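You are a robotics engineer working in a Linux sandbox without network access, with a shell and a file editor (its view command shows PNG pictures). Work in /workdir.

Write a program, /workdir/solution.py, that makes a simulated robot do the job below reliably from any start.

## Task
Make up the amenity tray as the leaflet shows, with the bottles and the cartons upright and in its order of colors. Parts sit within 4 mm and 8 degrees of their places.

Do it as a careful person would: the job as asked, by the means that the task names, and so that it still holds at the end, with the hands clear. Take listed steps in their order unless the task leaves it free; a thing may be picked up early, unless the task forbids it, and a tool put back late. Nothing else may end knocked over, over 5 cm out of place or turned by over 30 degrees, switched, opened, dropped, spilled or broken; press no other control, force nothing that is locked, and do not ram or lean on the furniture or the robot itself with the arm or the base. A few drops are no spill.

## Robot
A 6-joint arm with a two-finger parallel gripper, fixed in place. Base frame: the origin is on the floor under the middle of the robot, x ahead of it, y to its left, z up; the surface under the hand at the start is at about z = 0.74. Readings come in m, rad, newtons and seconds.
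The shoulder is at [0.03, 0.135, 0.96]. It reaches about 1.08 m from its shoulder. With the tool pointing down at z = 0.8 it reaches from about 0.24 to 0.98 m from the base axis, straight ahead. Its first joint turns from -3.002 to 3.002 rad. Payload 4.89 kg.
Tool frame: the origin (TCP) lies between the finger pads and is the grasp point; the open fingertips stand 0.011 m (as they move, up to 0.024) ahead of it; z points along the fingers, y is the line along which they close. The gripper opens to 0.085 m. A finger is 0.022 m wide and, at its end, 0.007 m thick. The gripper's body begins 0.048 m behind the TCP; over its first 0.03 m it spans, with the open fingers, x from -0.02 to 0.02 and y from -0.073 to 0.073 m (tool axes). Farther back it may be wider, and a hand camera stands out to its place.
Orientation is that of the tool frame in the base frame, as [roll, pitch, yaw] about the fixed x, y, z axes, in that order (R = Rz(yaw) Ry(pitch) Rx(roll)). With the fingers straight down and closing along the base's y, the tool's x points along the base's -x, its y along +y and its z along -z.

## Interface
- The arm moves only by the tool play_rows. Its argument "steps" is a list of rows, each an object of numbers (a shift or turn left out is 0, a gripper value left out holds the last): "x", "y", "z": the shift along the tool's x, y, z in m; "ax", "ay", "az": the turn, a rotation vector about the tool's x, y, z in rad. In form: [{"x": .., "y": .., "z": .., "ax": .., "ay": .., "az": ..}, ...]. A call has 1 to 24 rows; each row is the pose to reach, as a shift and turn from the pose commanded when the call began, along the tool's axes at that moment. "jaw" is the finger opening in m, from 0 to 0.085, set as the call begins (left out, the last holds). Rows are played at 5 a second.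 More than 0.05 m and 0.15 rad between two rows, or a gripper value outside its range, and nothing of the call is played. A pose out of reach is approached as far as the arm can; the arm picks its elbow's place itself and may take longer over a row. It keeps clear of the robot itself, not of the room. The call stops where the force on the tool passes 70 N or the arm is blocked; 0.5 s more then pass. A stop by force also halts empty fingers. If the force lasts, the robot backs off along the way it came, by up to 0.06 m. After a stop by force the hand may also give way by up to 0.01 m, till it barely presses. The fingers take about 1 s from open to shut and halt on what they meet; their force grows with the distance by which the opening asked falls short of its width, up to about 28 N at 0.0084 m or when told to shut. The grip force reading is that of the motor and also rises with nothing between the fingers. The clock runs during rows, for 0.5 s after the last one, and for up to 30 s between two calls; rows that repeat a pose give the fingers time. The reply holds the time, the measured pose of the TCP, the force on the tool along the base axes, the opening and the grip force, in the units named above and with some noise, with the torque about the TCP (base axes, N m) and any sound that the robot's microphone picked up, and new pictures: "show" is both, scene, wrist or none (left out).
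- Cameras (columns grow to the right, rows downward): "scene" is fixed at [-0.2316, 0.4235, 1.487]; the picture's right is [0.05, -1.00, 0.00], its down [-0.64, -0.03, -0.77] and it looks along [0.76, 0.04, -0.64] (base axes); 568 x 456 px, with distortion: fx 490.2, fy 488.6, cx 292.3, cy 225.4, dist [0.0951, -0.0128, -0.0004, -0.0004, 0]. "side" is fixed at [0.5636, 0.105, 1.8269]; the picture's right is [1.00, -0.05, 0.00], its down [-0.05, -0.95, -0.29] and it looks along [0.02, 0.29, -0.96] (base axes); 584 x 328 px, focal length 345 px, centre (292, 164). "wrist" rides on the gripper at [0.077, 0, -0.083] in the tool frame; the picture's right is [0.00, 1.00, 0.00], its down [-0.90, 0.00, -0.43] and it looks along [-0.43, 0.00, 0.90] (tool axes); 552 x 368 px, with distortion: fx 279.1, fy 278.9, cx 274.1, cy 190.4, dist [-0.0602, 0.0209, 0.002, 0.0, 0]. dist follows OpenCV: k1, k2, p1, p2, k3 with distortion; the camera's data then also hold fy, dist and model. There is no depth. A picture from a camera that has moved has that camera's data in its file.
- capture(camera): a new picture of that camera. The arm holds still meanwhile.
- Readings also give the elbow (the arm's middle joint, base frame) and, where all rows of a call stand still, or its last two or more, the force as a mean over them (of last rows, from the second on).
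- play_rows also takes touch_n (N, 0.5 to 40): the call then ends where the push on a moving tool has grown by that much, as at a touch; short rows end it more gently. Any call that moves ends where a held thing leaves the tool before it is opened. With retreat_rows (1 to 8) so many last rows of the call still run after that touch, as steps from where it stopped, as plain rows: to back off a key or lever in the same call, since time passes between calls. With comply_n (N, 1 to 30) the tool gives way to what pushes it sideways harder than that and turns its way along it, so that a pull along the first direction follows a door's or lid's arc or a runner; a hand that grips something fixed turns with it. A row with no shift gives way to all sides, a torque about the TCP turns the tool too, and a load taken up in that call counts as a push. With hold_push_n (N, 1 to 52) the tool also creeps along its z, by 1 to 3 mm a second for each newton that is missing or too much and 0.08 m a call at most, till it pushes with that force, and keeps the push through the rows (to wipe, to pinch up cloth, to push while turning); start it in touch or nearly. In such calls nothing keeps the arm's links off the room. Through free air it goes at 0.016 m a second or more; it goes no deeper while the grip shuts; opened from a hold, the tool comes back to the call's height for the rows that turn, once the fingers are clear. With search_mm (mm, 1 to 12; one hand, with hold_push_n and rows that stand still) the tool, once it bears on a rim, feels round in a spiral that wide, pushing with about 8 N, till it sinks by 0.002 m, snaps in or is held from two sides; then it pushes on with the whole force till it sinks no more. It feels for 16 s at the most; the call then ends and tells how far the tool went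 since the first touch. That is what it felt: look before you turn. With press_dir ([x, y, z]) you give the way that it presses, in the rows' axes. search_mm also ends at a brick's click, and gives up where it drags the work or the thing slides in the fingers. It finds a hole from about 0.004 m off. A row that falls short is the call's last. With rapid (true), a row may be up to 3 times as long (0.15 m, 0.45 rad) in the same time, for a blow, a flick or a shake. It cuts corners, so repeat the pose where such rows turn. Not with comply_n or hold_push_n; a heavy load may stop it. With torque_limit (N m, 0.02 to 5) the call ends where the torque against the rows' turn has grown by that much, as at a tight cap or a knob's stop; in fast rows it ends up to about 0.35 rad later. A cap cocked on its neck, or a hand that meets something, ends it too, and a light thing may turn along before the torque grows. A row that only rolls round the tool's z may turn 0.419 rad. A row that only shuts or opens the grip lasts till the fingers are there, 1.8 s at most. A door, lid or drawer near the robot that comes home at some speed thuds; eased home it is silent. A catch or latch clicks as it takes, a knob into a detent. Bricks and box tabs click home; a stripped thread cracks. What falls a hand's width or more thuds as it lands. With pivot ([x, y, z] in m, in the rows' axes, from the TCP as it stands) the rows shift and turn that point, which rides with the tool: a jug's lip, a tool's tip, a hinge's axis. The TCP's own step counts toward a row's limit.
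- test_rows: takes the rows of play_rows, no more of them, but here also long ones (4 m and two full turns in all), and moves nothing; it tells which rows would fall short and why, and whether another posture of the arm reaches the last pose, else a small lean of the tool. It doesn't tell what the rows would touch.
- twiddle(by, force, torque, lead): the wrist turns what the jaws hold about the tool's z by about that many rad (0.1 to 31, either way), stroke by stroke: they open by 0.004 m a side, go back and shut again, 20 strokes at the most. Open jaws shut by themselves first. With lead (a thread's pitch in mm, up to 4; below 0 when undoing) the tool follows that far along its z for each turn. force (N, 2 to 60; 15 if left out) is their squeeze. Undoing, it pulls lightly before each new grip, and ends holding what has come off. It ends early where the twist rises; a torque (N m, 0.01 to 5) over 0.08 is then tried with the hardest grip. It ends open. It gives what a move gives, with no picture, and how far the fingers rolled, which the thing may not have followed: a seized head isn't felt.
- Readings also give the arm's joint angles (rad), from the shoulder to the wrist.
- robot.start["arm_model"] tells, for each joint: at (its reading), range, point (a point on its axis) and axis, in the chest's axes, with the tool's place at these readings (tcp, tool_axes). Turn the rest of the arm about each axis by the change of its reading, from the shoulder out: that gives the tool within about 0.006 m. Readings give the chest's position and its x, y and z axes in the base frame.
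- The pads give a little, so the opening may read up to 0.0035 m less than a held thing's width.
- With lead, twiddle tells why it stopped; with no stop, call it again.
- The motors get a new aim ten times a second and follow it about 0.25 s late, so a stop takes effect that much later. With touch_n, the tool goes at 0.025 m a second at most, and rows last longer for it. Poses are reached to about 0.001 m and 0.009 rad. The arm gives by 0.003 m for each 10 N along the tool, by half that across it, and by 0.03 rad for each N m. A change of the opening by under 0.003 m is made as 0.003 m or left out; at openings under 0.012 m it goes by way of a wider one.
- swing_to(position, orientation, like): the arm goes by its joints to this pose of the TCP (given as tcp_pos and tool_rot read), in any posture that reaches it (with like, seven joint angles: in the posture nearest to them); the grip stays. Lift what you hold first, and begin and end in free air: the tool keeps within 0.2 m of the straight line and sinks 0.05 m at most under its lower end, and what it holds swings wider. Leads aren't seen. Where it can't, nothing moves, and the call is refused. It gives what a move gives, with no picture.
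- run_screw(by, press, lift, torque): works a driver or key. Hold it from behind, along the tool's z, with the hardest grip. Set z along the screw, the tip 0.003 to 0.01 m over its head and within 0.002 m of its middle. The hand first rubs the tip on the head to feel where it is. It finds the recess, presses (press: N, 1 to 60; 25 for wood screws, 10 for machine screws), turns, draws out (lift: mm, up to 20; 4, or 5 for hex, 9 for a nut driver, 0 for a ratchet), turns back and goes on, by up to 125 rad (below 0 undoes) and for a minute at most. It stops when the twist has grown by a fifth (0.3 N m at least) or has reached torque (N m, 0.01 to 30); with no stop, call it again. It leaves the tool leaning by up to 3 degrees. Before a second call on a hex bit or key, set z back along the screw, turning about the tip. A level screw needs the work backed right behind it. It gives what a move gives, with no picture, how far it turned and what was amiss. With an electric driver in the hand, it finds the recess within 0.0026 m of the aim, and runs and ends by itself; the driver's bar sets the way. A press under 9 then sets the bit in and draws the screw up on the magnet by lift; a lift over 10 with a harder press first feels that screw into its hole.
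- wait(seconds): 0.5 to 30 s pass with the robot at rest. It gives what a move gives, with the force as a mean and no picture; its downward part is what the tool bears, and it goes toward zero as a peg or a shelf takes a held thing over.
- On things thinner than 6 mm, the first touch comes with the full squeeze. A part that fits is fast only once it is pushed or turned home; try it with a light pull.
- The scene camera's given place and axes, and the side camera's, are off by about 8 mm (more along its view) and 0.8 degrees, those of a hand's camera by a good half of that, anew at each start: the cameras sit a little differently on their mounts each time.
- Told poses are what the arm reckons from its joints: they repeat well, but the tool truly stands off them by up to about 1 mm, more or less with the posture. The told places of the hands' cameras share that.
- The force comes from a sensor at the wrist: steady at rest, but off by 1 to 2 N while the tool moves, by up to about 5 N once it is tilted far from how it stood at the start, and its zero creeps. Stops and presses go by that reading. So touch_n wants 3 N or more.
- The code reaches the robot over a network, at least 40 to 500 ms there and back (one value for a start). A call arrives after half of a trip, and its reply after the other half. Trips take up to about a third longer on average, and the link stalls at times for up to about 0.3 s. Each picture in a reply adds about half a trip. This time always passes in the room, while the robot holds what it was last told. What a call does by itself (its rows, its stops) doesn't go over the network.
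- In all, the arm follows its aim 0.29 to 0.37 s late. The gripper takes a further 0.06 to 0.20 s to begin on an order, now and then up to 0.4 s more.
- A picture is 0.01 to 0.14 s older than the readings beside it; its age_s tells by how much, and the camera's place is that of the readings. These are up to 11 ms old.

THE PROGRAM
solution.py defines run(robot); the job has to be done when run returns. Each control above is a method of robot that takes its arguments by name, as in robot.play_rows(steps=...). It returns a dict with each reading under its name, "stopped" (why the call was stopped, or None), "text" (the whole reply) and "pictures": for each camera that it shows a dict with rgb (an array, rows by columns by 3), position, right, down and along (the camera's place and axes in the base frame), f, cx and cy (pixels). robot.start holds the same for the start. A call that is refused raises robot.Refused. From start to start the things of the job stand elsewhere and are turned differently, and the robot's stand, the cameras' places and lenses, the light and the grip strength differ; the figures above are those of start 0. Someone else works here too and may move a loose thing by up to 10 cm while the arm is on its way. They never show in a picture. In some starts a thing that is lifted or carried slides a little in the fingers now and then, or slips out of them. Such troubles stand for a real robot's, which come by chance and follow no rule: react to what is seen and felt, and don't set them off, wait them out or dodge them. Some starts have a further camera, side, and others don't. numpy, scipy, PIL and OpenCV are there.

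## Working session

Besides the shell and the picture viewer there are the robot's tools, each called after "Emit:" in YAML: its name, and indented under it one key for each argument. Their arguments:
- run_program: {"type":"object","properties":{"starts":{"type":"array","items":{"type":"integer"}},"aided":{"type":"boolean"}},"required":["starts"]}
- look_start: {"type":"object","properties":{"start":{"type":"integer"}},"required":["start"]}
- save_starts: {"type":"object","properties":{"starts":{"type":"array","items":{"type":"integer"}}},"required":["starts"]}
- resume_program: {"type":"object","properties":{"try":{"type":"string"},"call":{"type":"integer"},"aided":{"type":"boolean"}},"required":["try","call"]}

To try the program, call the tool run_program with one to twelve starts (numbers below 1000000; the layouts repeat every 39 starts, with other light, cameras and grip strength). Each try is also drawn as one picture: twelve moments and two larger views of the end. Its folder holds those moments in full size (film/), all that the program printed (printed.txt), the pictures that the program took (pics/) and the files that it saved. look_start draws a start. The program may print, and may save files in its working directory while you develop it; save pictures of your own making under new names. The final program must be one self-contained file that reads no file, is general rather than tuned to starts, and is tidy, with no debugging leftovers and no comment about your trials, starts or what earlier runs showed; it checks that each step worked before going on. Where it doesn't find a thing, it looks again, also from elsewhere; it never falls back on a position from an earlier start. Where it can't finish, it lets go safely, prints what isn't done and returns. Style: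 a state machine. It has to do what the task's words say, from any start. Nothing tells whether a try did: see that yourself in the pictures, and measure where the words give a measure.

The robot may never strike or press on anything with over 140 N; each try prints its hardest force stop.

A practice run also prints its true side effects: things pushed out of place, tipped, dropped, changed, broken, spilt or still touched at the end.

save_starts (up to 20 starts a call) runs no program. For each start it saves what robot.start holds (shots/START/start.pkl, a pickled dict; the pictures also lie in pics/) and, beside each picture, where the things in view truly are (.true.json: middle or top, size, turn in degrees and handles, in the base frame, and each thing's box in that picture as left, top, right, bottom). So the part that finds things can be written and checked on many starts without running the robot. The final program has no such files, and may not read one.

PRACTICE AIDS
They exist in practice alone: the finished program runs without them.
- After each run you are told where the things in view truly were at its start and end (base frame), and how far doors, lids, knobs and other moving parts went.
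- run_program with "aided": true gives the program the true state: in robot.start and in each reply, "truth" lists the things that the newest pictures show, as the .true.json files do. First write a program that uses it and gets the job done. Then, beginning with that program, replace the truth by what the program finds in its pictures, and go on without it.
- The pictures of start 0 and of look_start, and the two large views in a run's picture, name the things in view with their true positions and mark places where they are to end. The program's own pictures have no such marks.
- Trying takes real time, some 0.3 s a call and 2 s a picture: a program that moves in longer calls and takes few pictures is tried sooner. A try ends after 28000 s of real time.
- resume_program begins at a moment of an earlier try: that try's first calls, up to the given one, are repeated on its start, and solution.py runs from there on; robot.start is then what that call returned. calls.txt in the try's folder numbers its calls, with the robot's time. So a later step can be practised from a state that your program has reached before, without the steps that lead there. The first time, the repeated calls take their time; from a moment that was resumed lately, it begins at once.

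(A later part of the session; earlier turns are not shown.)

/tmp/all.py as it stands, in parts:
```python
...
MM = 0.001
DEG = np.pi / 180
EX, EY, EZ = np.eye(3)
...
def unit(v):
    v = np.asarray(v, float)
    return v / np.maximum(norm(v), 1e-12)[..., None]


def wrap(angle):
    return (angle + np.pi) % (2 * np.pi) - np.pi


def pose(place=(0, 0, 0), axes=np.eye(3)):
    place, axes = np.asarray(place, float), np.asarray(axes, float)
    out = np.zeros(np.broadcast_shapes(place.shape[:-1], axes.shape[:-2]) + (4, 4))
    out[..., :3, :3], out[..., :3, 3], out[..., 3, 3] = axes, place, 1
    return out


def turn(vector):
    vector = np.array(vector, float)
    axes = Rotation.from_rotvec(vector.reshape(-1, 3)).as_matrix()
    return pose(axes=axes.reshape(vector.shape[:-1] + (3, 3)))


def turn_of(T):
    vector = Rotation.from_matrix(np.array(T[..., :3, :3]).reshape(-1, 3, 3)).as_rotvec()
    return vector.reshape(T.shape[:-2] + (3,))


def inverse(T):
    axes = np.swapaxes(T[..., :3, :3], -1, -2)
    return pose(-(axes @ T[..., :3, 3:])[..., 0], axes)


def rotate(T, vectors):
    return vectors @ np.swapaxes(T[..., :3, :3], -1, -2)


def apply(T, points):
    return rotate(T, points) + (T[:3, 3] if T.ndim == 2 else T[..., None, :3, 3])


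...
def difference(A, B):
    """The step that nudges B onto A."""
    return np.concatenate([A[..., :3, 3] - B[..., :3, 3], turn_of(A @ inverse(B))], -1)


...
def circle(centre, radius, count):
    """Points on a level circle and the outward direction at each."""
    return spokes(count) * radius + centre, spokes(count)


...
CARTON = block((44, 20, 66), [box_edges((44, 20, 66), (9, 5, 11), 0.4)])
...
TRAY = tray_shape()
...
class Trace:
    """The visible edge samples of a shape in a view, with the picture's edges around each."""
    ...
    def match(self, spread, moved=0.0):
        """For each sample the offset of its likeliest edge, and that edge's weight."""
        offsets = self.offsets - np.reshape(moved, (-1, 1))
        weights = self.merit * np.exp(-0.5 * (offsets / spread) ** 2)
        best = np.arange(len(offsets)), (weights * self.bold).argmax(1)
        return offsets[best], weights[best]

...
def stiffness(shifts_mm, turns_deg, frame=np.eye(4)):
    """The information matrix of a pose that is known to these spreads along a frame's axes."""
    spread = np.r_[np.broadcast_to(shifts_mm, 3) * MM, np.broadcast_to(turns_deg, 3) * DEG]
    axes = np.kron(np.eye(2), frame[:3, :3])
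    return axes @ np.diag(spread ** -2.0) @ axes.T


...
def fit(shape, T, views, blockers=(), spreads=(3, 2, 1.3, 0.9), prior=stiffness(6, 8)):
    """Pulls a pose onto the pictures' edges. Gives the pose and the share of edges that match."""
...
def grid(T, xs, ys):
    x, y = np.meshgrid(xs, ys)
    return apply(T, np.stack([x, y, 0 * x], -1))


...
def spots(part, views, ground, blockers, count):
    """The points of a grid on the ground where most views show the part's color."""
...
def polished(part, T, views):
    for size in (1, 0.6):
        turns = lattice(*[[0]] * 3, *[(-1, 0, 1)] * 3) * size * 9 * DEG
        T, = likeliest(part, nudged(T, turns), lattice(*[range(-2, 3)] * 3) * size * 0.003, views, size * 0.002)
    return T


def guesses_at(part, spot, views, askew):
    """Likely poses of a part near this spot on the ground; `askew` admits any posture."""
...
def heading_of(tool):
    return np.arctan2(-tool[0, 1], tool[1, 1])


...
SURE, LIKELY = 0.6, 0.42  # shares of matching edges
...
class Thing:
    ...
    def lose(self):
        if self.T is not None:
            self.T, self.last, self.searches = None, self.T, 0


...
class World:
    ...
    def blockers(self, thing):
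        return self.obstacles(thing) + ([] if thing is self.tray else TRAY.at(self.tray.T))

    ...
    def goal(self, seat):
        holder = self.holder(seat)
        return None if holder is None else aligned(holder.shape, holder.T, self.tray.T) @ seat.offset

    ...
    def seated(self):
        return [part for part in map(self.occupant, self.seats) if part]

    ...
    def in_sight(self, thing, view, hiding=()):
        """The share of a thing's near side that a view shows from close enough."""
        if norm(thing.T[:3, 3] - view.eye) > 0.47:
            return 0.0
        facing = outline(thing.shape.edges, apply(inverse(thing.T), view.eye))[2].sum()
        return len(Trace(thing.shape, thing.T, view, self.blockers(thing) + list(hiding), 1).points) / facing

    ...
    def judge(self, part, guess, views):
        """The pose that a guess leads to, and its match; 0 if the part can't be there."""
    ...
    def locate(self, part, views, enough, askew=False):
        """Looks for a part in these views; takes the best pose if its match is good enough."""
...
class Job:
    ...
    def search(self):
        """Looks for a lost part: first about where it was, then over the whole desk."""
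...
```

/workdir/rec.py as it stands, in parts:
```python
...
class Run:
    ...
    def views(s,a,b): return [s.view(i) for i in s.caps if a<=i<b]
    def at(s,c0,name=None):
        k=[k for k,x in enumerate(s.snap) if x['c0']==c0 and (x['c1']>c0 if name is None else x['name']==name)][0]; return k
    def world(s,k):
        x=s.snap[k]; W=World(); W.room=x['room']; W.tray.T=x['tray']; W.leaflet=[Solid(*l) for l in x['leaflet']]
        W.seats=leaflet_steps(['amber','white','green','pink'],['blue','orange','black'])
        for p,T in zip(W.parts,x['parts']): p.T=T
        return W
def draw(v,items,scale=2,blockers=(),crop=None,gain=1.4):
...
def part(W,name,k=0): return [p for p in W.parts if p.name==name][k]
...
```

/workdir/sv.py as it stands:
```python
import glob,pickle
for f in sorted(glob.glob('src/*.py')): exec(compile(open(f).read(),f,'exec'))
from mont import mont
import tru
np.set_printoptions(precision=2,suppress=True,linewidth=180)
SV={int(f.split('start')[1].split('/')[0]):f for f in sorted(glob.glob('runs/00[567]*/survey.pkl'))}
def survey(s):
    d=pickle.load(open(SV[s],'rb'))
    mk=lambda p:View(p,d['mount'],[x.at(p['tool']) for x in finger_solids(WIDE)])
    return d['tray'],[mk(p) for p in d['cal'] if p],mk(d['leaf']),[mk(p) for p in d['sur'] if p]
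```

View /workdir/v/a.png

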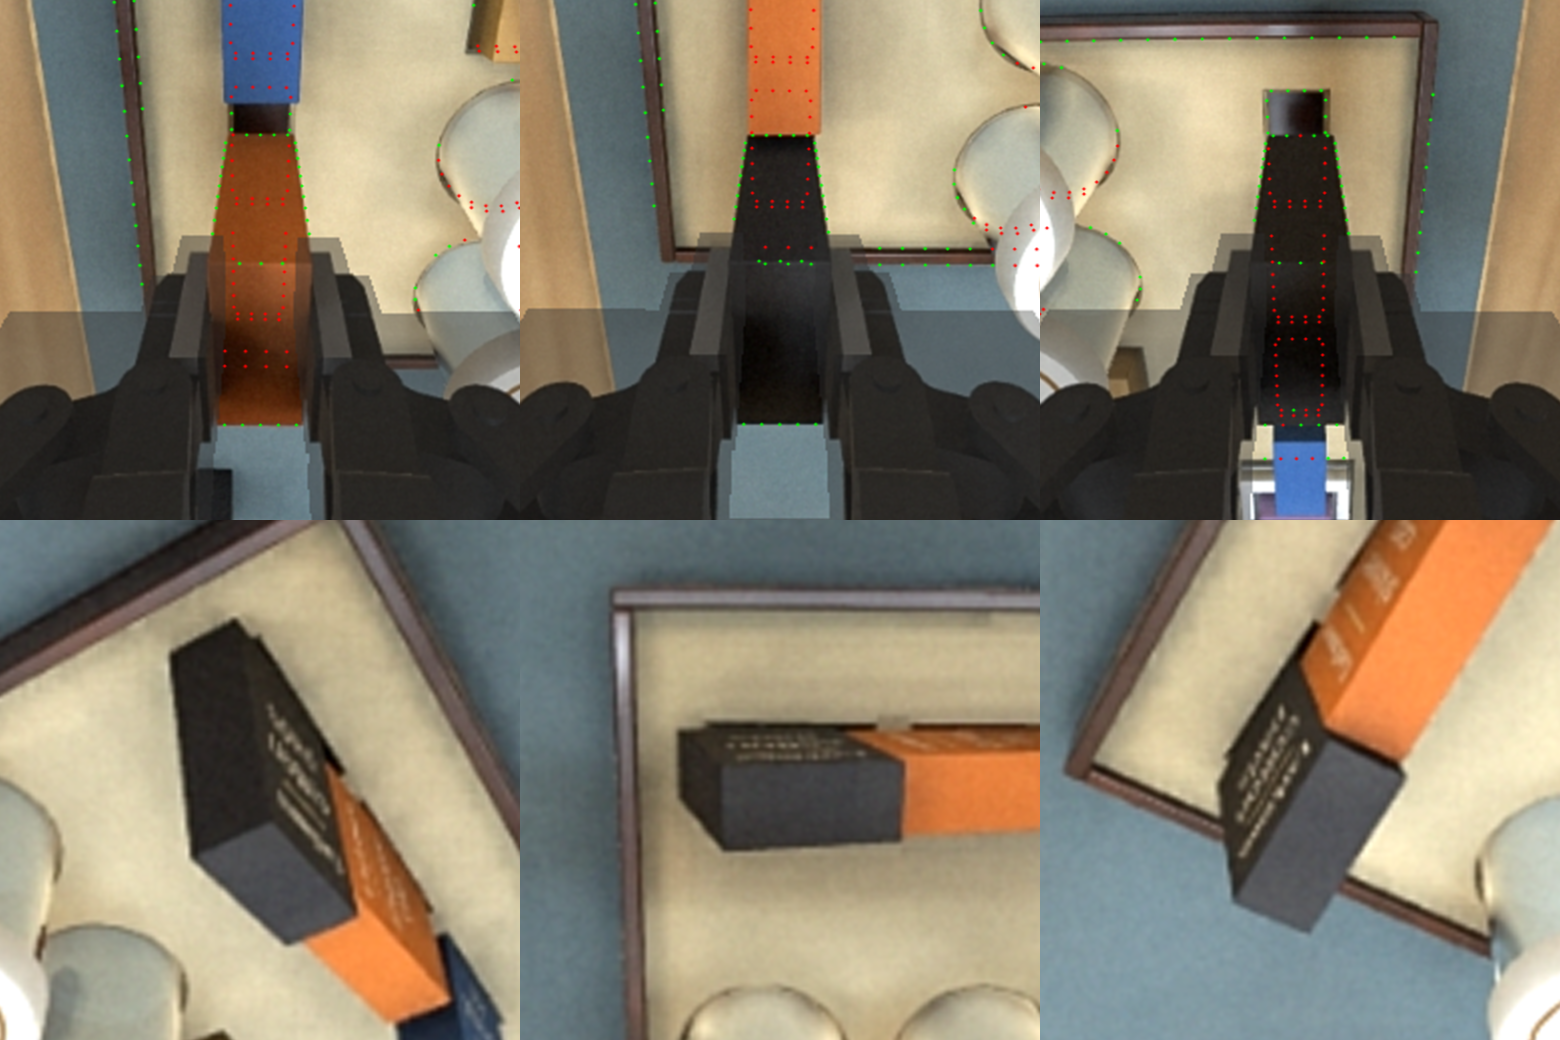

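```bash
cd /workdir && cat > st.py <<'E'
# seating statistics: python st.py 011 012
import sys,re,glob,collections
n=collections.Counter()
for d in sorted(sum([glob.glob(f'runs/{a}_*') for a in sys.argv[1:]],[])):
    L=open(d+'/log.txt').read().split('\n'); cnt=0
    for i,l in enumerate(L):
        m=re.match(r'(\d+) t\d+ plan>approach (.*) at .* (w\d+\w*) c\S+ (tilt\d+)( via)?',l)
        if m: name,w,via=m[2],m[3],m[5]; first=True
        if 'line_up>' in l: lu=l
        m=re.match(r'(\d+) t\d+ set_down>(\w+) off \[(.*?)\] f (.*)',l)
        if m and not via:
            o=[float(x) for x in m[3].split()]; key=name.split()[-1]+w
            if first: n[key]+=1
            first=False
            if o[2]>2:
                cnt+=1
                if cnt>3: continue
                ck=next((x for x in L[i:] if 'check>' in x),'')
                print(d[5:],m[1],name,w,m[2],o[:3],m[4],'| ih',re.search(r'inhand (\[.*?\])',lu)[1],'tray',re.search(r'tray (\[.*?\])',lu)[1],'FAIL' if 'FAIL' in ck else '')
print(dict(n))
E
python st.py 011 012
```

```text
011_start115 366 orange carton w20 carry [0.3, -0.1, 21.4] [ 0.3 -0.6 -1.5] | ih [ 0.1 -0.1  0.3  0.1 -0.2 -0. ] tray [-0.9  0.5 -0.1] 
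011_start115 373 orange carton w20 carry [-0.0, 0.3, 21.2] [ 0.7 -0.5 -1. ] | ih [-0.4  0.  -0.  -0.1 -0.6  0. ] tray [-0.   0.1  0. ] 
011_start70 66 bottle stand w46 release [0.1, 0.9, 7.5] [ 0.3  1.1 -0.2] | ih [ 0.2 -0.2  0.1  0.   0.1  0. ] tray [ 0.2  0.1 -0. ] 
011_start70 266 saucer w56 carry [0.6, 0.5, 14.2] [-0.5  1.  -1.9] | ih [-0.  -0.  -0.1  0.1 -0.1  0.1] tray [0.1 0.6 0.2] 
011_start70 340 blue carton w20 release [0.2, -0.2, 4.0] [-1.3  0.3 -0.1] | ih [-0.2 -0.1 -0.4 -0.   2.6 -0. ] tray [ 0.1  0.4 -0. ] 
011_start89 142 white bottle w32 release [0.2, 0.3, 3.1] [ 1.9 -1.5  6.5] | ih [ 0.3  0.6  0.5  0.3  0.9 -0. ] tray [ 0.5 -0.2  0. ] 
011_start89 211 pink bottle w32 release [-0.5, 0.3, 2.8] [ 0.  -1.5  6.5] | ih [ 1.3  0.8  1.4 -0.3 -0.7 -0. ] tray [ 0.1  0.3 -0. ] 
012_start121 418 black carton w20 release [-0.3, 1.0, 3.1] [-3.4  2.3  9. ] | ih [-0.2 -0.3  0.6  0.  -2.5 -0. ] tray [ 0.   0.4 -0.2] 
012_start124 353 orange carton w20 release [0.3, -1.1, 9.5] [ 0.3 -0.1  0.2] | ih [ 0.1 -0.3  0.1 -0.1 -0.1 -0. ] tray [-0.8  0.9 -0.2] 
012_start124 375 black carton w20 release [-0.2, 0.6, 7.6] [1.1 0.1 0.5] | ih [-0.4 -0.1  0.2 -0.1 -0.4 -0. ] tray [ 0.5 -0.2 -0.3] FAIL
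012_start124 406 black carton w20 release [-0.4, 0.9, 6.9] [ 0.3 -0.3  0.3] | ih [-0.   0.4 -0.1  0.   0.1  0. ] tray [0.1 0.  0.5] FAIL
012_start126 349 orange carton w20 carry [0.1, 0.1, 25.6] [ 0.4 -0.3 -0.5] | ih [0.4 0.6 1.1 0.  1.  0. ] tray [ 0.9  0.2 -0.4] 
012_start133 110 white bottle w32 release [0.3, -0.5, 3.1] [-1.2 -1.6  6.4] | ih [ 0.6  0.2  1.1 -0.1  0.1  0. ] tray [-0.3 -0.1  0.3] 
{'standw46': 22, 'bottlew32': 88, 'glassw54': 44, 'coverw60': 44, 'saucerw56': 22, 'soapw36': 22, 'cartonw20': 78, 'cartonw44': 2}
```

```bash
cd /workdir && python - <<'E'
from rec import *
R=Run('012*t124')
rel=lambda W,T:np.r_[difference(inverse(W.tray.T)@T,np.eye(4))/([MM]*3+[DEG]*3)]
k=R.at(358); x=R.snap[k]; W=R.world(k); v=R.views(x['c0'],x['c1'])[0]; o=part(W,'orange carton')
print('check share',fit(CARTON,o.T,[v],W.blockers(o),prior=stiffness((2,2,.7),(1,1,3)))[1])
ims=[draw(v,[(CARTON,o.T)],scale=3,crop=440,blockers=W.blockers(o))]
k=R.at(384); x=R.snap[k]; W=R.world(k); vs=R.views(x['c0'],x['c1']); o=part(W,'orange carton')
print([W.in_sight(o,u) for u in vs], fit(CARTON,o.T,vs,W.blockers(o),prior=stiffness(1,2))[1])
G=W.tray.T@pose(np.array([55,-46,47])*MM)@turn(EY*18*DEG)
T,s=fit(CARTON,G,vs,W.blockers(o)); print(rel(W,T),s)
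print('in check view',fit(CARTON,T,[v],())[1])
ims.append(draw(v,[(CARTON,T)],scale=3,crop=440))
ims.append(draw(vs[0],[(CARTON,o.T)],scale=3,crop=440,blockers=W.blockers(o)))
cv2.imwrite('v/a2.png',np.hstack(ims))
E
```

```text
check share 0.7241683900398496
[np.float64(0.5333333333333333), np.float64(0.6), np.float64(0.6271186440677966)] 0.6643157794831316
[ 53.82 -46.2   52.95   9.4   28.81   5.21] 0.4276154376870472
in check view 0.5671538947000061
```

View /workdir/v/a2.png

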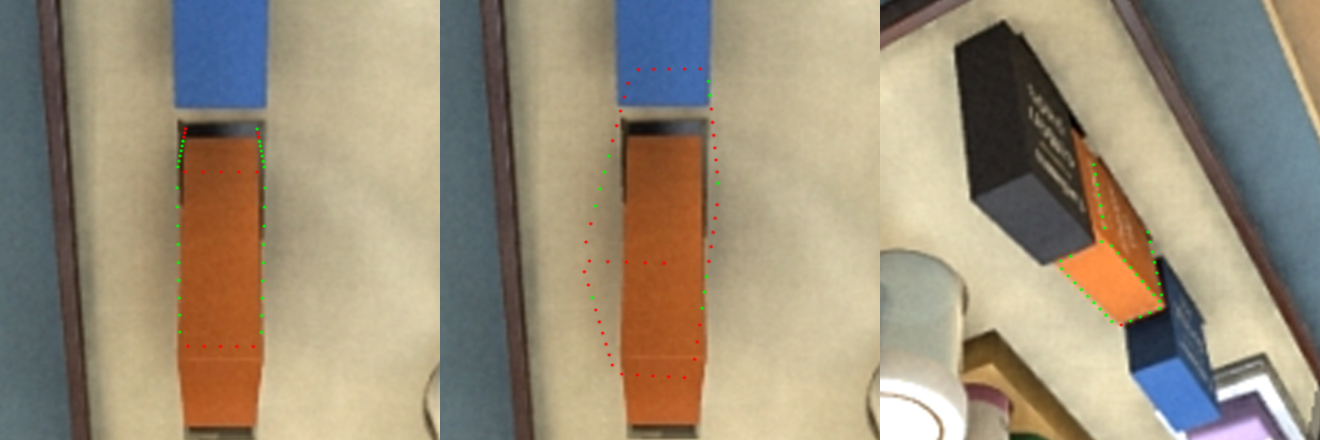

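```bash
cd /workdir && grep -A22 "plan>approach blue" runs/011_start115/log.txt | grep -v -E "approach>|grasp>" | cut -c1-150; echo;  grep -A19 "plan>approach blue" runs/012_start126/log.txt | grep -v -E "approach>|grasp>"| cut -c1-150; python - <<'E'
from rec import *
R=Run('012*t124')
for i in (354,355,376): print(R.calls[i][2]['text'][:900]); print(len(R.calls[i][1]['steps']),R.calls[i][1]['steps'][-1]['z'])
E
```

```text
328 t689 plan>approach blue carton at [303.6 -39.4  33.2  -0.   -0.  157.8] w20 c0.5 tilt0
340 t719 line_up>set_down gap 19.6 inhand [-0.4  0.2  0.1 -0.1 -0.1  0. ] tray [-0.4  0.2  0.1] q0.88
342 t725 set_down>release off [ 0.5 -0.1 -0.   0.1  0.1  0.5] f [-0.1 -0.6  0. ]
346 t733 check>choose misfit [ 0.1  0.6  0.  -0.   0.   0.4]
350 t733 plan>approach orange carton at [ 238.1  -64.6   33.1    0.     0.  -175. ] w20 c0.6 tilt0
364 t769 line_up>set_down gap 19.6 inhand [ 0.1 -0.1  0.3  0.1 -0.2 -0. ] tray [-0.9  0.5 -0.1] q0.87
  STOP 368 row 10: touch [ 0.7 -1.2 -1. ]
  STOP 369 row 6: touch [-0.2 -0.3 -1.4]
366 t777 set_down>carry off [ 0.3 -0.1 21.4 -0.   0.2 -0.2] f [ 0.3 -0.6 -1.5]
371 t780 line_up>set_down gap 19.6 inhand [-0.4  0.  -0.  -0.1 -0.6  0. ] tray [-0.   0.1  0. ] q0.90
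  STOP 375 row 10: touch [ 0.9 -0.8  0.5]
  STOP 376 row 5: touch [ 1.3 -1.2  0.2]
373 t788 set_down>carry off [-0.   0.3 21.2 -0.  -0.2 -0.2] f [ 0.7 -0.5 -1. ]
378 t791 line_up>set_down gap 19.6 inhand [-0.2  0.1  0.  -0.   0.2  0. ] tray [ 1.5 -1.4 -0.1] q0.87
380 t797 set_down>release off [-0.  -0.1 -0.6  0.2 -0.1 -0.2] f [ 0.2 -0.6 -0.4]
384 t805 check>choose misfit [ 0.4  0.3  0.  -0.   0.   0.4]
388 t805 plan>approach black carton at [ 226.7 -119.5   33.1   -0.    -0.    55.9] w20 c0.5 tilt0

312 t584 plan>approach blue carton at [395.1 -41.6  33.    0.1   0.  162.8] w20 c0.5 tilt0
325 t615 line_up>set_down gap 19.9 inhand [ 0.4 -0.5  0.4 -0.1 -0.1 -0. ] tray [ 0.4  0.2 -0. ] q0.90
327 t619 set_down>release off [-0.1 -0.1 -0.4  0.2 -0.2  0.1] f [ 0.9 -0.4 -0.1]
331 t627 check>choose misfit [ 0.3 -0.1  0.  -0.  -0.  -0. ]
335 t627 plan>approach orange carton at [195.7 -55.4  33.    0.    0.   90.6] w20 c0.5 tilt0
347 t653 line_up>set_down gap 19.9 inhand [0.4 0.6 1.1 0.  1.  0. ] tray [ 0.9  0.2 -0.4] q0.85
  STOP 351 row 8: touch [ 0.9 -0.7 -0.1]
349 t658 set_down>carry off [ 0.1  0.1 25.6  0.2  0.1  0. ] f [ 0.4 -0.3 -0.5]
353 t661 line_up>set_down gap 19.9 inhand [ 0.7  0.1  1.3 -0.  -0.7  0. ] tray [-0.8 -0.   0.4] q0.86
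  STOP 357 row 12: touch [ 0.7 -0.7  0.3]
355 t667 set_down>release off [ 0.8 -0.2  1.9  0.   0.2  0.2] f [ 0.9 -2.6  5.3]
360 t676 check>choose misfit [-0.3  0.5  0.  -0.  -0.   0.1]
364 t676 plan>approach black carton at [ 257.8 -101.8   33.     0.     0.    94.6] w20 c0.5 tilt0
376 t701 line_up>carry gap 19.9 inhand [-1.5 -0.   5.8  0.1 -1.  -0. ] tray [-0.2  0.6  0.1] q0.87
t: 691.9
tcp_pos: [0.5247, 0.3226, 0.8336]
tool_rot: [3.14, 0.005, 2.353]
wrist_force: [0.6, -0.4, 0.4]
moment: [0.01, 0.01, -0.01]
finger_gap: 0.0196
grip_force: 8.7
joint angles: [0.37, 0.41, 0.0, 1.937, 2.351, 1.576, 1.159]
elbow: [0.2151, 0.068, 1.3501]
joints allow a turn about the tool's z of: [1.745, -4.189]
chest position: [0.0, 0.0001, 0.96]
chest axes: [[1.0, 0.0, 0.0], [0.0, 1.0, 0.0], [0.0, 0.0, 1.0]]
stopped in row 9: the force on the tool changed by as much as was asked; the commanded pose now lies on the row's line, as far along as the tool got
12 0.02646557180005138
t: 694.0
tcp_pos: [0.5248, 0.3217, 0.8309]
tool_rot: [3.14, 0.005, 2.353]
wrist_force: [0.3, -0.1, 0.2]
moment: [0.02, 0.04, 0.0]
finger_gap: 0.0196
grip_force: 8.4
joint angles: [0.368, 0.414, 0.0, 1.941, 2.358, 1.574, 1.157]
elbow: [0.2172, 0.0679, 1.349]
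joints allow a turn about the tool's z of: [1.745, -4.189]
chest position: [0.0, 0.0001, 0.96]
chest axes: [[1.0, 0.0, 0.0], [0.0, 1.0, 0.0], [0.0, 0.0, 1.0]]
stopped in row 7: the force on the tool changed by as much as was asked; the commanded pose now lies on the row's line, as far along as the tool got
8 0.01266859307699486
t: 729.5
tcp_pos: [0.5656, 0.2809, 0.8308]
tool_rot: [-3.14, -0.005, 2.349]
wrist_force: [0.7, 0.0, 0.5]
moment: [-0.12, -0.01, 0.02]
finger_gap: 0.0196
grip_force: 10.4
joint angles: [0.271, 0.44, 0.0, 1.897, 2.332, 1.566, 1.063]
elbow: [0.232, 0.0549, 1.3452]
joints allow a turn about the tool's z of: [1.92, -4.014]
chest position: [0.0, 0.0001, 0.96]
chest axes: [[1.0, 0.0, 0.0], [0.0, 1.0, 0.0], [0.0, 0.0, 1.0]]
stopped in row 10: the force on the tool changed by as much as was asked; the commanded pose now lies on the row's line, as far along as the tool got
12 0.02764696022772939
```

```bash
cd /workdir && cat > t_chk.py <<'E'
from rec import *
import collections, scipy.linalg
def support(shape,T,views,blockers,spread=1.2):
    tr=[Trace(shape,T,v,blockers,4) for v in views]
    J=unit(np.vstack([t.gain for t in tr])); w=np.concatenate([t.match(spread)[1] for t in tr])
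    return scipy.linalg.eigvalsh(J.T*w@J+np.eye(3)*1.0, J.T@J+np.eye(3)*1.0)[0], w.mean()
out=collections.defaultdict(list)
for d in sorted(glob.glob('runs/01[12]_*')):
    R=Run(d)
    for k,x in enumerate(R.snap):
        if x['name']=='check':
            W=R.world(k); p=W.parts[x['part']]
            if p.T is None: continue
            v=R.views(x['c0'],x['c1'])[0]
            T,s=fit(p.shape,p.T,[v],W.blockers(p),prior=stiffness((1,1,.7),(1,1,2)))
            a,b=support(p.shape,T,[v],W.blockers(p))
            out[p.name.split()[-1]].append((round(a,2),round(b,2),d[13:],x['c0'],p.name[:3]))
for n,l in out.items():
    l.sort(); print(n,len(l),'median',np.median([x[0] for x in l]),[(float(a),float(b),*r) for a,b,*r in l[:6 if n=='carton' else 3]])
E
python t_chk.py
```

```text
stand 22 median 0.85 [(0.75, 0.79, 't114', 67, 'bot'), (0.75, 0.81, 't105', 125, 'bot'), (0.77, 0.81, 't134', 67, 'bot')]
bottle 88 median 0.8 [(0.63, 0.69, 't134', 205, 'pin'), (0.65, 0.7, 't135', 90, 'amb'), (0.7, 0.73, 't114', 113, 'whi')]
glass 44 median 0.72 [(0.59, 0.8, 't135', 236, 'gla'), (0.6, 0.76, 't135', 260, 'gla'), (0.63, 0.81, 't134', 228, 'gla')]
cover 42 median 0.62 [(0.45, 0.52, 't105', 309, 'gla'), (0.49, 0.54, 't84', 260, 'gla'), (0.51, 0.55, 't80', 300, 'gla')]
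saucer 22 median 0.99 [(0.88, 0.96, 't134', 317, 'sau'), (0.92, 0.97, 't131', 269, 'sau'), (0.93, 0.98, 't105', 380, 'sau')]
soap 22 median 0.91 [(0.85, 0.91, 't58', 296, 'soa'), (0.86, 0.92, 't78', 344, 'soa'), (0.87, 0.92, 't115', 324, 'soa')]
carton 65 median 0.82 [(0.36, 0.7, 't124', 358, 'ora'), (0.66, 0.75, 't134', 363, 'blu'), (0.71, 0.78, 't115', 384, 'ora'), (0.75, 0.8, 't122', 359, 'ora'), (0.75, 0.81, 't114', 392, 'blu'), (0.75, 0.82, 't115', 346, 'blu')]
```

```bash
cd /workdir && cat > t_lu.py <<'E'
from rec import *
import sys
S=[MM]*3+[DEG]*3
for d in sys.argv[1:]:
    R=Run(d); print(d)
    ref=None
    for k,x in enumerate(R.snap):
        if x['name'] in('line_up','check') and x['lay_by'] is None and x['seat']>=11 and x['c0']<450:
            W=R.world(k-1); p=W.parts[x['part']]; v=R.views(x['c0'],x['c1'])[0]
            if x['name']=='line_up':
                if x['in_hand'] is None: continue
                Tp=v.tool@x['in_hand']
            else: Tp=W.goal(W.seats[x['seat']])
            if ref is None: ref=W.tray.T
            bl=W.blockers(W.tray)+p.shape.at(Tp); P=pose(np.array([58,-46,20])*MM)
            s=f"{x['c0']} {x['name']:8s}{p.name[:4]} h{wrap(heading_of(v.tool)-turn_of(ref)[2])/DEG:5.0f}"
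            for pr in (stiffness((.7,.7,.02),(.02,.02,.7)),stiffness((3,3,3),(.02,.02,2)),stiffness(3,(.5,.5,2))):
                T,q=fit(TRAY,W.tray.T,[v],bl,prior=pr); s+=f' {(difference(inverse(ref)@T@P,P)/S).round(1)} {q:.2f}'
            print(s)
E
python t_lu.py '012*t124' '011*t115' '012*t126' | sed 's/  */ /g'
```

```text
012*t124
329 line_up blue h 90 [ 0. 0. 0. 0. -0. -0.] 0.90 [-0.2 -0.4 0.4 0. -0. -0. ] 0.92 [-0.2 -0.4 0.4 0. -0. -0. ] 0.92
335 check blue h 90 [-0.1 -0.2 0. 0. -0. -0. ] 0.88 [-0.1 -0.3 0.1 0. -0. 0. ] 0.89 [-0. -0.3 -0. 0. 0.1 0.1] 0.89
351 line_up oran h 0 [-1.4 -0.3 0. 0. -0. -0.1] 0.85 [-1.6 -0.3 -0. 0. -0. -0.1] 0.85 [-1.6 -0.6 -0.7 0.7 -0.1 -0.2] 0.88
358 check oran h -0 [-0.5 -0.2 0. 0. -0. -0.1] 0.76 [-0.3 -0.3 -0.2 0. -0. -0.2] 0.75 [-0.6 -0.3 -0.3 0.5 -0.3 -0.1] 0.78
373 line_up blac h 0 [-0.3 -0.3 0. 0. 0. -0.4] 0.65 [ 1. -0.5 -1.9 0. -0. -0.1] 0.85 [ 0.9 -0.5 -1.2 0.4 0.6 -0.2] 0.86
380 check blac h -0 [-0.5 -0.5 -0. 0. 0. -0.6] 0.70 [ 0.1 -0.7 -1.7 0. -0. -0.3] 0.78 [-0.1 -0.7 -1.8 -0.3 -0.3 -0.3] 0.78
404 line_up blac h 179 [-0. 0.1 -0. 0. 0. -0.1] 0.88 [ 0.1 0.1 0.3 0. 0. -0. ] 0.89 [ 0.1 0.1 0.3 -0.1 0.1 -0. ] 0.89
411 check blac h 180 [-0.1 -0.4 -0. 0. 0. -0.2] 0.79 [-0.3 -0.4 -0.4 0. 0. -0.2] 0.81 [-0.4 -0.4 -1.5 0.1 0.4 -0.2] 0.82
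438 line_up blac h 179 [-0.4 0.1 -0. 0. 0. -0.2] 0.84 [-0.5 -0.2 -1.7 0. 0. -0.2] 0.87 [-0.5 -0.1 -1.5 -0.1 0.1 -0.2] 0.87
445 check blac h 180 [-0.4 -0.3 -0. 0. 0. -0.2] 0.77 [-0.5 -0.3 -0.6 0. 0. -0.2] 0.79 [-0.7 -0.2 -1.8 0. 0.4 -0.2] 0.83
011*t115
340 line_up blue h -0 [-0.3 -0. 0. 0. -0. 0.1] 0.76 [ 1.4 -0.1 -0.7 0. 0. 0. ] 0.78 [ 1.6 -0.4 -1.1 0.6 0.1 -0. ] 0.84
346 check blue h 0 [-0.4 -0.2 -0. 0. -0. 0.1] 0.75 [ 0.8 -0.3 -1.1 0. -0. 0.1] 0.79 [ 1. -0.4 -1.3 0.5 0.2 0.1] 0.82
364 line_up oran h 1 [-1.5 -0.6 -0. 0. -0. 0. ] 0.82 [-1.6 -0.6 -0.1 0. -0. 0. ] 0.83 [-1.6 -0.9 -0.9 0.6 -0. 0. ] 0.84
371 line_up oran h 0 [-1.6 -0.5 -0. 0. -0. 0. ] 0.77 [-1.6 -0.6 0.1 0. -0. 0. ] 0.76 [-1.7 -0.8 -0.7 0.6 -0.1 0. ] 0.82
378 line_up oran h 1 [ 0.4 -0.6 -0. 0. -0. -0. ] 0.75 [ 0.4 -0.6 -0.5 0. -0. -0.1] 0.77 [ 0.3 -0.9 -1.4 0.8 0.2 -0.1] 0.81
384 check oran h 0 [-0.5 -1.1 -0. 0. -0. -0.2] 0.80 [-0.6 -1.1 0.1 0. -0. -0.2] 0.78 [ 1.3 -1.2 -1.4 0.6 0.6 -0.1] 0.84
400 line_up blac h -0 [-0.7 -0.9 -0. 0. -0. -0.2] 0.74 [-0.7 -1. -0.3 0. -0. -0.2] 0.76 [-0.7 -1.2 -1.1 0.7 -0.1 -0.2] 0.78
406 check blac h 0 [-0.5 -1.4 -0. 0. 0. -0.4] 0.75 [ 0.4 -1.5 -2. 0. -0. 0.1] 0.86 [ 0.4 -1.5 -2.1 0.1 -0.1 0. ] 0.86
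012*t126
325 line_up blue h 180 [ 0.1 0.4 -0. -0. 0. -0. ] 0.82 [ 0.2 0.5 -0.1 -0. 0. -0.2] 0.84 [ 0.2 0.6 0.2 -0.3 -0. -0.2] 0.84
331 check blue h 180 [ 0.1 0.2 -0. -0. -0. 0.1] 0.74 [-0.2 0.1 -0.7 -0. 0. -0. ] 0.75 [-0.1 -0.1 -1.8 0.3 0.3 -0.1] 0.77
347 line_up oran h -180 [ 0.3 0.5 -0. -0. 0. -0.4] 0.82 [ 0.2 0.8 -0.3 -0. 0. -0.7] 0.84 [ 0.1 0.6 -0.8 -0.1 0.2 -0.5] 0.85
353 line_up oran h 180 [ 0. 0.3 -0. -0. 0. -0. ] 0.79 [-0.2 0.2 -0.7 -0. 0. 0. ] 0.80 [-0.2 0.2 -0.9 -0.2 0.2 -0.1] 0.81
360 check oran h -180 [ 0.1 -0.1 -0. -0. 0. -0.1] 0.71 [-0.2 -0.1 -0.6 -0. 0. -0.1] 0.72 [-0.2 -0.1 -2.3 -0.1 0.6 -0.2] 0.77
376 line_up blac h -0 [-0.4 0.3 -0. -0. 0. 0. ] 0.79 [ 1. -0. -1.7 -0. 0. -0. ] 0.86 [ 1. 0.1 -0.8 0.1 0.7 -0.2] 0.95
379 line_up blac h -0 [-0.3 0.4 -0. -0. 0. -0.6] 0.77 [-0.2 0.6 -1. 0. 0. -0.6] 0.86 [ 0.5 0.1 -1.6 0.6 0.5 -0.3] 0.90
385 check blac h -1 [-0.5 0. -0. -0. 0. -0.1] 0.82 [-0.5 -0.1 -0.1 -0. 0. 0. ] 0.84 [ 0.2 -0.5 -2.5 0.5 -0.7 0.3] 0.86
```

```bash
cd /workdir && cat > t_rim.py <<'E'
from rec import *
import copy, collections
S=[MM]*3+[DEG]*3
def sub(ix):
    s=copy.copy(TRAY); s.edges=TRAY.edges[ix]; return s
n=96; RIM=sub(np.arange(3*n)); POC=sub(np.arange(3*n,len(TRAY.edges)))
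res=collections.defaultdict(list); dz=[]
for d in sorted(glob.glob('runs/01[12]_*'))[::2]:
    R=Run(d); x=R.snap[0]; T0=x['tray']; vs=R.views(x['c0'],x['c1'])[-6:]
    for v in vs:
        Tp,q=fit(POC,T0,[v],(),prior=stiffness(3,2)); Tr,qr=fit(RIM,T0,[v],(),prior=stiffness(3,2))
        dz.append(np.r_[difference(inverse(T0)@Tp,np.eye(4))/S,difference(inverse(T0)@Tr,np.eye(4))/S])
        t=Trace(TRAY,Tp,v,(),3); o,w=t.match(1.2)
        for i,oo,ww,p,g in zip(t.index,o,w,t.points,t.gain):
            if i<3*n and ww>.3:
                out=rotate(Tp,TRAY.edges[i%n,9:12]); s=unit(v.eye-p); ang=np.arctan2(s@out,s[2])/DEG
                res[i//n,int(np.floor(ang/15))*15].append(oo/(g@out)/MM)
dz=np.array(dz); print(dz.mean(0),'\n',dz.std(0))
for k in sorted(res):
    if len(res[k])>40: print(k,len(res[k]),np.percentile(res[k],[15,50,85]))
E
python t_rim.py
```

```text
[ 0.04 -0.05 -0.08  0.14 -0.    0.02 -0.11 -0.15 -0.11  0.08 -0.07  0.05] 
 [0.13 0.16 0.25 0.24 0.1  0.05 0.33 0.26 0.26 0.17 0.2  0.13]
(np.int64(0), -75) 305 [-1.33 -0.41 -0.03]
(np.int64(0), -60) 665 [-1.08 -0.41 -0.09]
(np.int64(0), -45) 1770 [-0.52 -0.16  0.03]
(np.int64(0), -30) 1186 [-0.42 -0.03  0.22]
(np.int64(0), -15) 955 [-0.37  0.07  0.34]
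(np.int64(1), 0) 235 [-0.49 -0.16  0.03]
(np.int64(1), 30) 294 [0.21 0.31 0.41]
(np.int64(2), -60) 776 [-0.13  0.16  0.67]
(np.int64(2), -45) 1934 [-0.11  0.07  0.34]
(np.int64(2), -30) 1129 [-0.09  0.11  0.36]
(np.int64(2), -15) 195 [-0.1  -0.05  0.05]
```

```bash
cd /workdir && python - <<'E'
from rec import *
R=Run('012*t124'); ims=[]
for c in (351,373):
    k=R.at(c); x=R.snap[k]; v=R.views(x['c0'],x['c1'])[0]; W=R.world(R.at(335))
    for p,T in zip(W.parts,x['parts']): p.T=T
    bl=W.blockers(W.tray)+CARTON.at(v.tool@x['in_hand'])
    im=draw(v,[],scale=2,gain=1.2)
    t=Trace(TRAY,W.tray.T,v,bl,5); o,w=t.match(2)
    for p,n,oo,ww in zip(t.pixels,t.normal,o,w):
        a=tuple(np.int32(p*2+.5)); cv2.circle(im,a,2,(0,255,0) if ww>.3 else (0,0,255),-1)
        if ww>.3: cv2.line(im,a,tuple(np.int32((p+n*oo*8)*2+.5)),(0,255,255),1,cv2.LINE_AA)
    ims.append(im[:600])
cv2.imwrite('v/a3.png',np.vstack(ims))
E
```

```text
(no output)
```

View /workdir/v/a3.png

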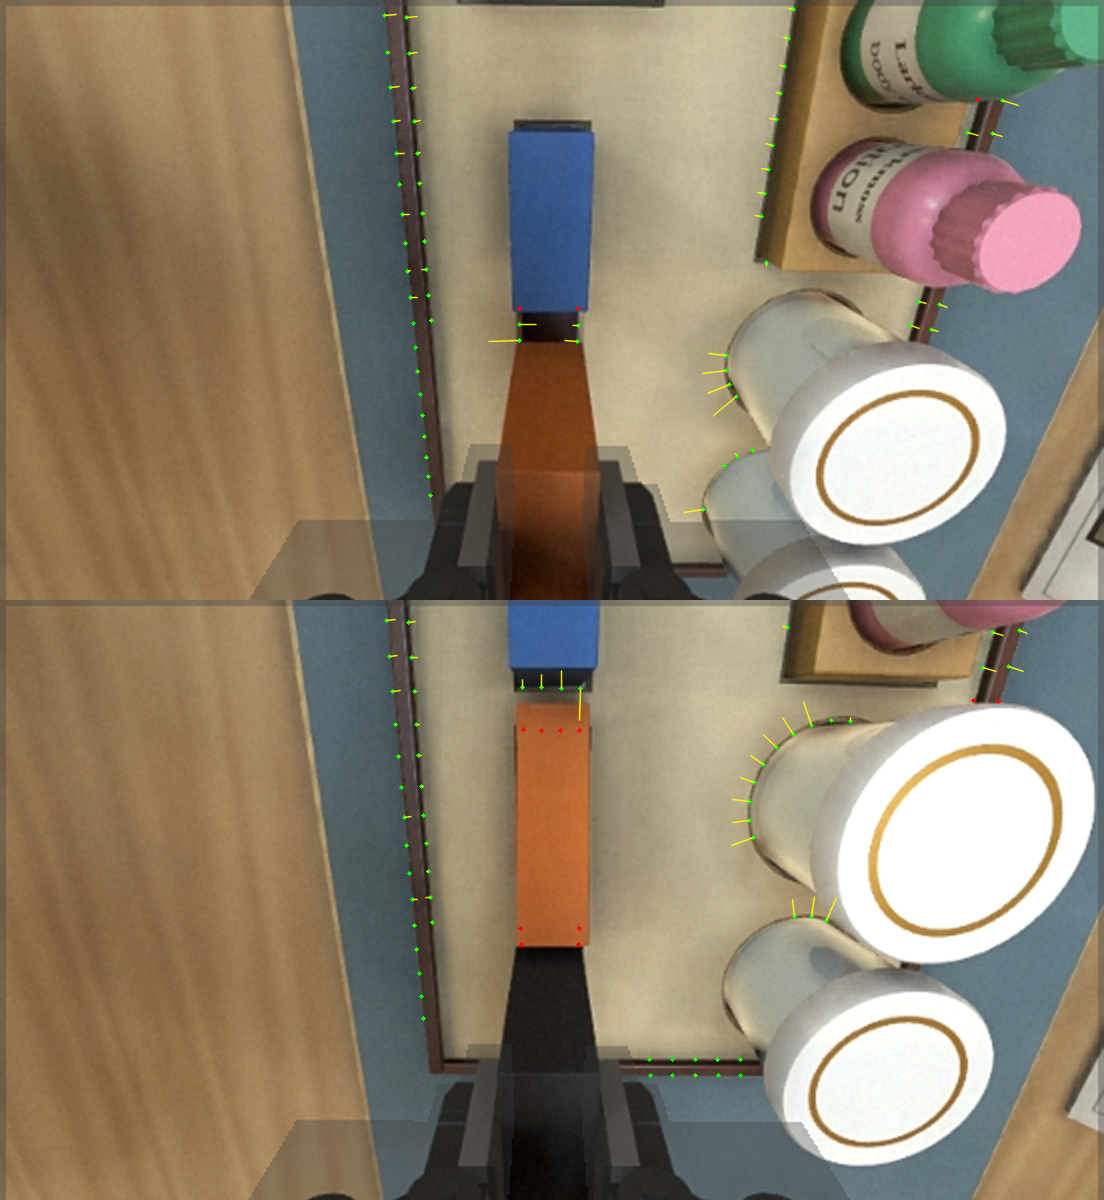

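```bash
cd /workdir && python - <<'E'
from rec import *
import scipy.linalg, time
def support(shape,T,views,blockers,spread=1.2):
    tr=[Trace(shape,T,v,blockers,4) for v in views]
    J=unit(np.vstack([t.gain for t in tr])); w=np.concatenate([t.match(spread)[1] for t in tr])
    return scipy.linalg.eigvalsh(J.T*w@J+np.eye(3)*1.0, J.T@J+np.eye(3)*1.0)[0].round(2), w.mean().round(2), len(w)
R=Run('012*t124')
rel=lambda W,T:np.r_[difference(inverse(W.tray.T)@T,np.eye(4))/([MM]*3+[DEG]*3)]
k=R.at(384); x=R.snap[k]; W=R.world(k); vs=R.views(x['c0'],x['c1']); o=part(W,'orange carton'); b=part(W,'black carton')
print('seated',support(CARTON,fit(CARTON,o.T,vs,W.blockers(o),prior=stiffness(1,2))[0],vs,W.blockers(o)))
for a in (-25,-30,-35,-40):
    G=W.tray.T@pose(np.array([62,-46,45])*MM)@turn(EY*a*DEG)
    T,s=fit(CARTON,polished(o,G,vs),vs,W.blockers(o)); print(rel(W,T),support(CARTON,T,vs,W.blockers(o)))
o.lose(); L=o.last
for ask in (False,True):
    o.T=None; t=time.time(); W.locate(o,vs,LIKELY,ask); print(ask,o.T is not None and (rel(W,o.T),support(CARTON,o.T,vs,W.blockers(o))),time.time()-t)
E
```

```text
seated (np.float64(0.22), np.float64(0.66), 111)
[ 65.91 -48.63  43.88   1.07 -45.44  -0.12] (np.float64(0.27), np.float64(0.4), 147)
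[ 65.31 -46.66  41.21   4.1  -41.92  -1.78] (np.float64(0.27), np.float64(0.43), 123)
[ 65.35 -47.7   40.97   2.17 -41.55  -2.87] (np.float64(0.23), np.float64(0.43), 127)
[ 65.45 -47.92  41.19   1.88 -41.25  -3.04] (np.float64(0.23), np.float64(0.43), 128)
False (array([ 51.55, -43.04,  20.71,   2.2 ,  -2.87,   4.23]), (np.float64(0.3), np.float64(0.76), 94)) 0.3067207336425781
True (array([ 51.55, -43.04,  20.71,   2.2 ,  -2.87,   4.23]), (np.float64(0.3), np.float64(0.76), 94)) 0.29975199699401855
```

```bash
cd /workdir && python - <<'E'
from rec import *
import scipy.linalg, time
def support(shape,T,views,blockers,spread=1.2):
    tr=[Trace(shape,T,v,blockers,4) for v in views]
    J=unit(np.vstack([t.gain for t in tr])); w=np.concatenate([t.match(spread)[1] for t in tr])
    return float(scipy.linalg.eigvalsh(J.T*w@J+np.eye(3)*1.0, J.T@J+np.eye(3)*1.0)[0].round(2)), float(w.mean().round(2)), len(w)
R=Run('012*t124')
rel=lambda W,T:np.r_[difference(inverse(W.tray.T)@T,np.eye(4))/([MM]*3+[DEG]*3)].round(1)
k=R.at(384); x=R.snap[k]; W=R.world(k); vs=R.views(x['c0'],x['c1']); o=part(W,'orange carton'); b=part(W,'black carton')
out=[]
for a in range(-40,41,8):
  for xx in range(46,80,6):
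    for z in (41,48):
      G=W.tray.T@pose(np.array([xx,-46,z])*MM)@turn(EY*a*DEG)
      T,s=fit(CARTON,G,vs,W.blockers(o)); out.append((support(CARTON,T,vs,W.blockers(o)),list(map(float,rel(W,T)))))
out.sort(reverse=True)
for l in out[:4]: print(l)
o.lose(); 
desk = grid(W.room, np.arange(-0.69, 0.69, 0.006), np.arange(-0.39, 0.44, 0.006))
ground = W.ground(desk, [other for other in W.seated() if other.color != o.color])
for sp in spots(o,vs,ground,W.blockers(o),4):
    print('spot',apply(inverse(W.tray.T),sp)/MM)
    for ask in (False,True):
        for G in guesses_at(o,sp,vs,ask):
            T,s=W.judge(o,G,vs); print(' ',ask,rel(W,T),round(s,2),support(CARTON,T,vs,W.blockers(o)))
E
```

```text
((0.59, 0.78, 136), [65.0, -46.8, 40.8, 0.8, 69.7, -2.1])
((0.54, 0.76, 137), [65.9, -46.9, 41.9, 1.0, 69.7, -1.6])
((0.52, 0.75, 133), [66.1, -46.5, 41.3, 1.1, 69.5, -0.7])
((0.51, 0.69, 118), [57.7, -47.1, 26.1, -1.7, -17.1, -1.6])
spot [ 54.31 -41.27  20.  ]
  False [ 64.6 -45.4  38.   -0.2  75.5   0.4] 0.93 (0.87, 0.94, 125)
  False [ 64.6 -45.4  38.   -0.2  75.5   0.4] 0.93 (0.87, 0.94, 125)
  False [ 64.6 -45.4  37.9  -0.2  75.6   0.4] 0.93 (0.87, 0.93, 125)
  True [ 64.9 -47.6  40.5   3.4   2.    3.6] 0.42 (0.28, 0.49, 123)
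  True [ 54.5 -43.4  44.7  14.7  36.1  10.3] 0.49 (0.27, 0.54, 116)
  True [ 59.1 -49.4  51.    6.3  45.9  -4. ] 0.42 (0.18, 0.51, 142)
```

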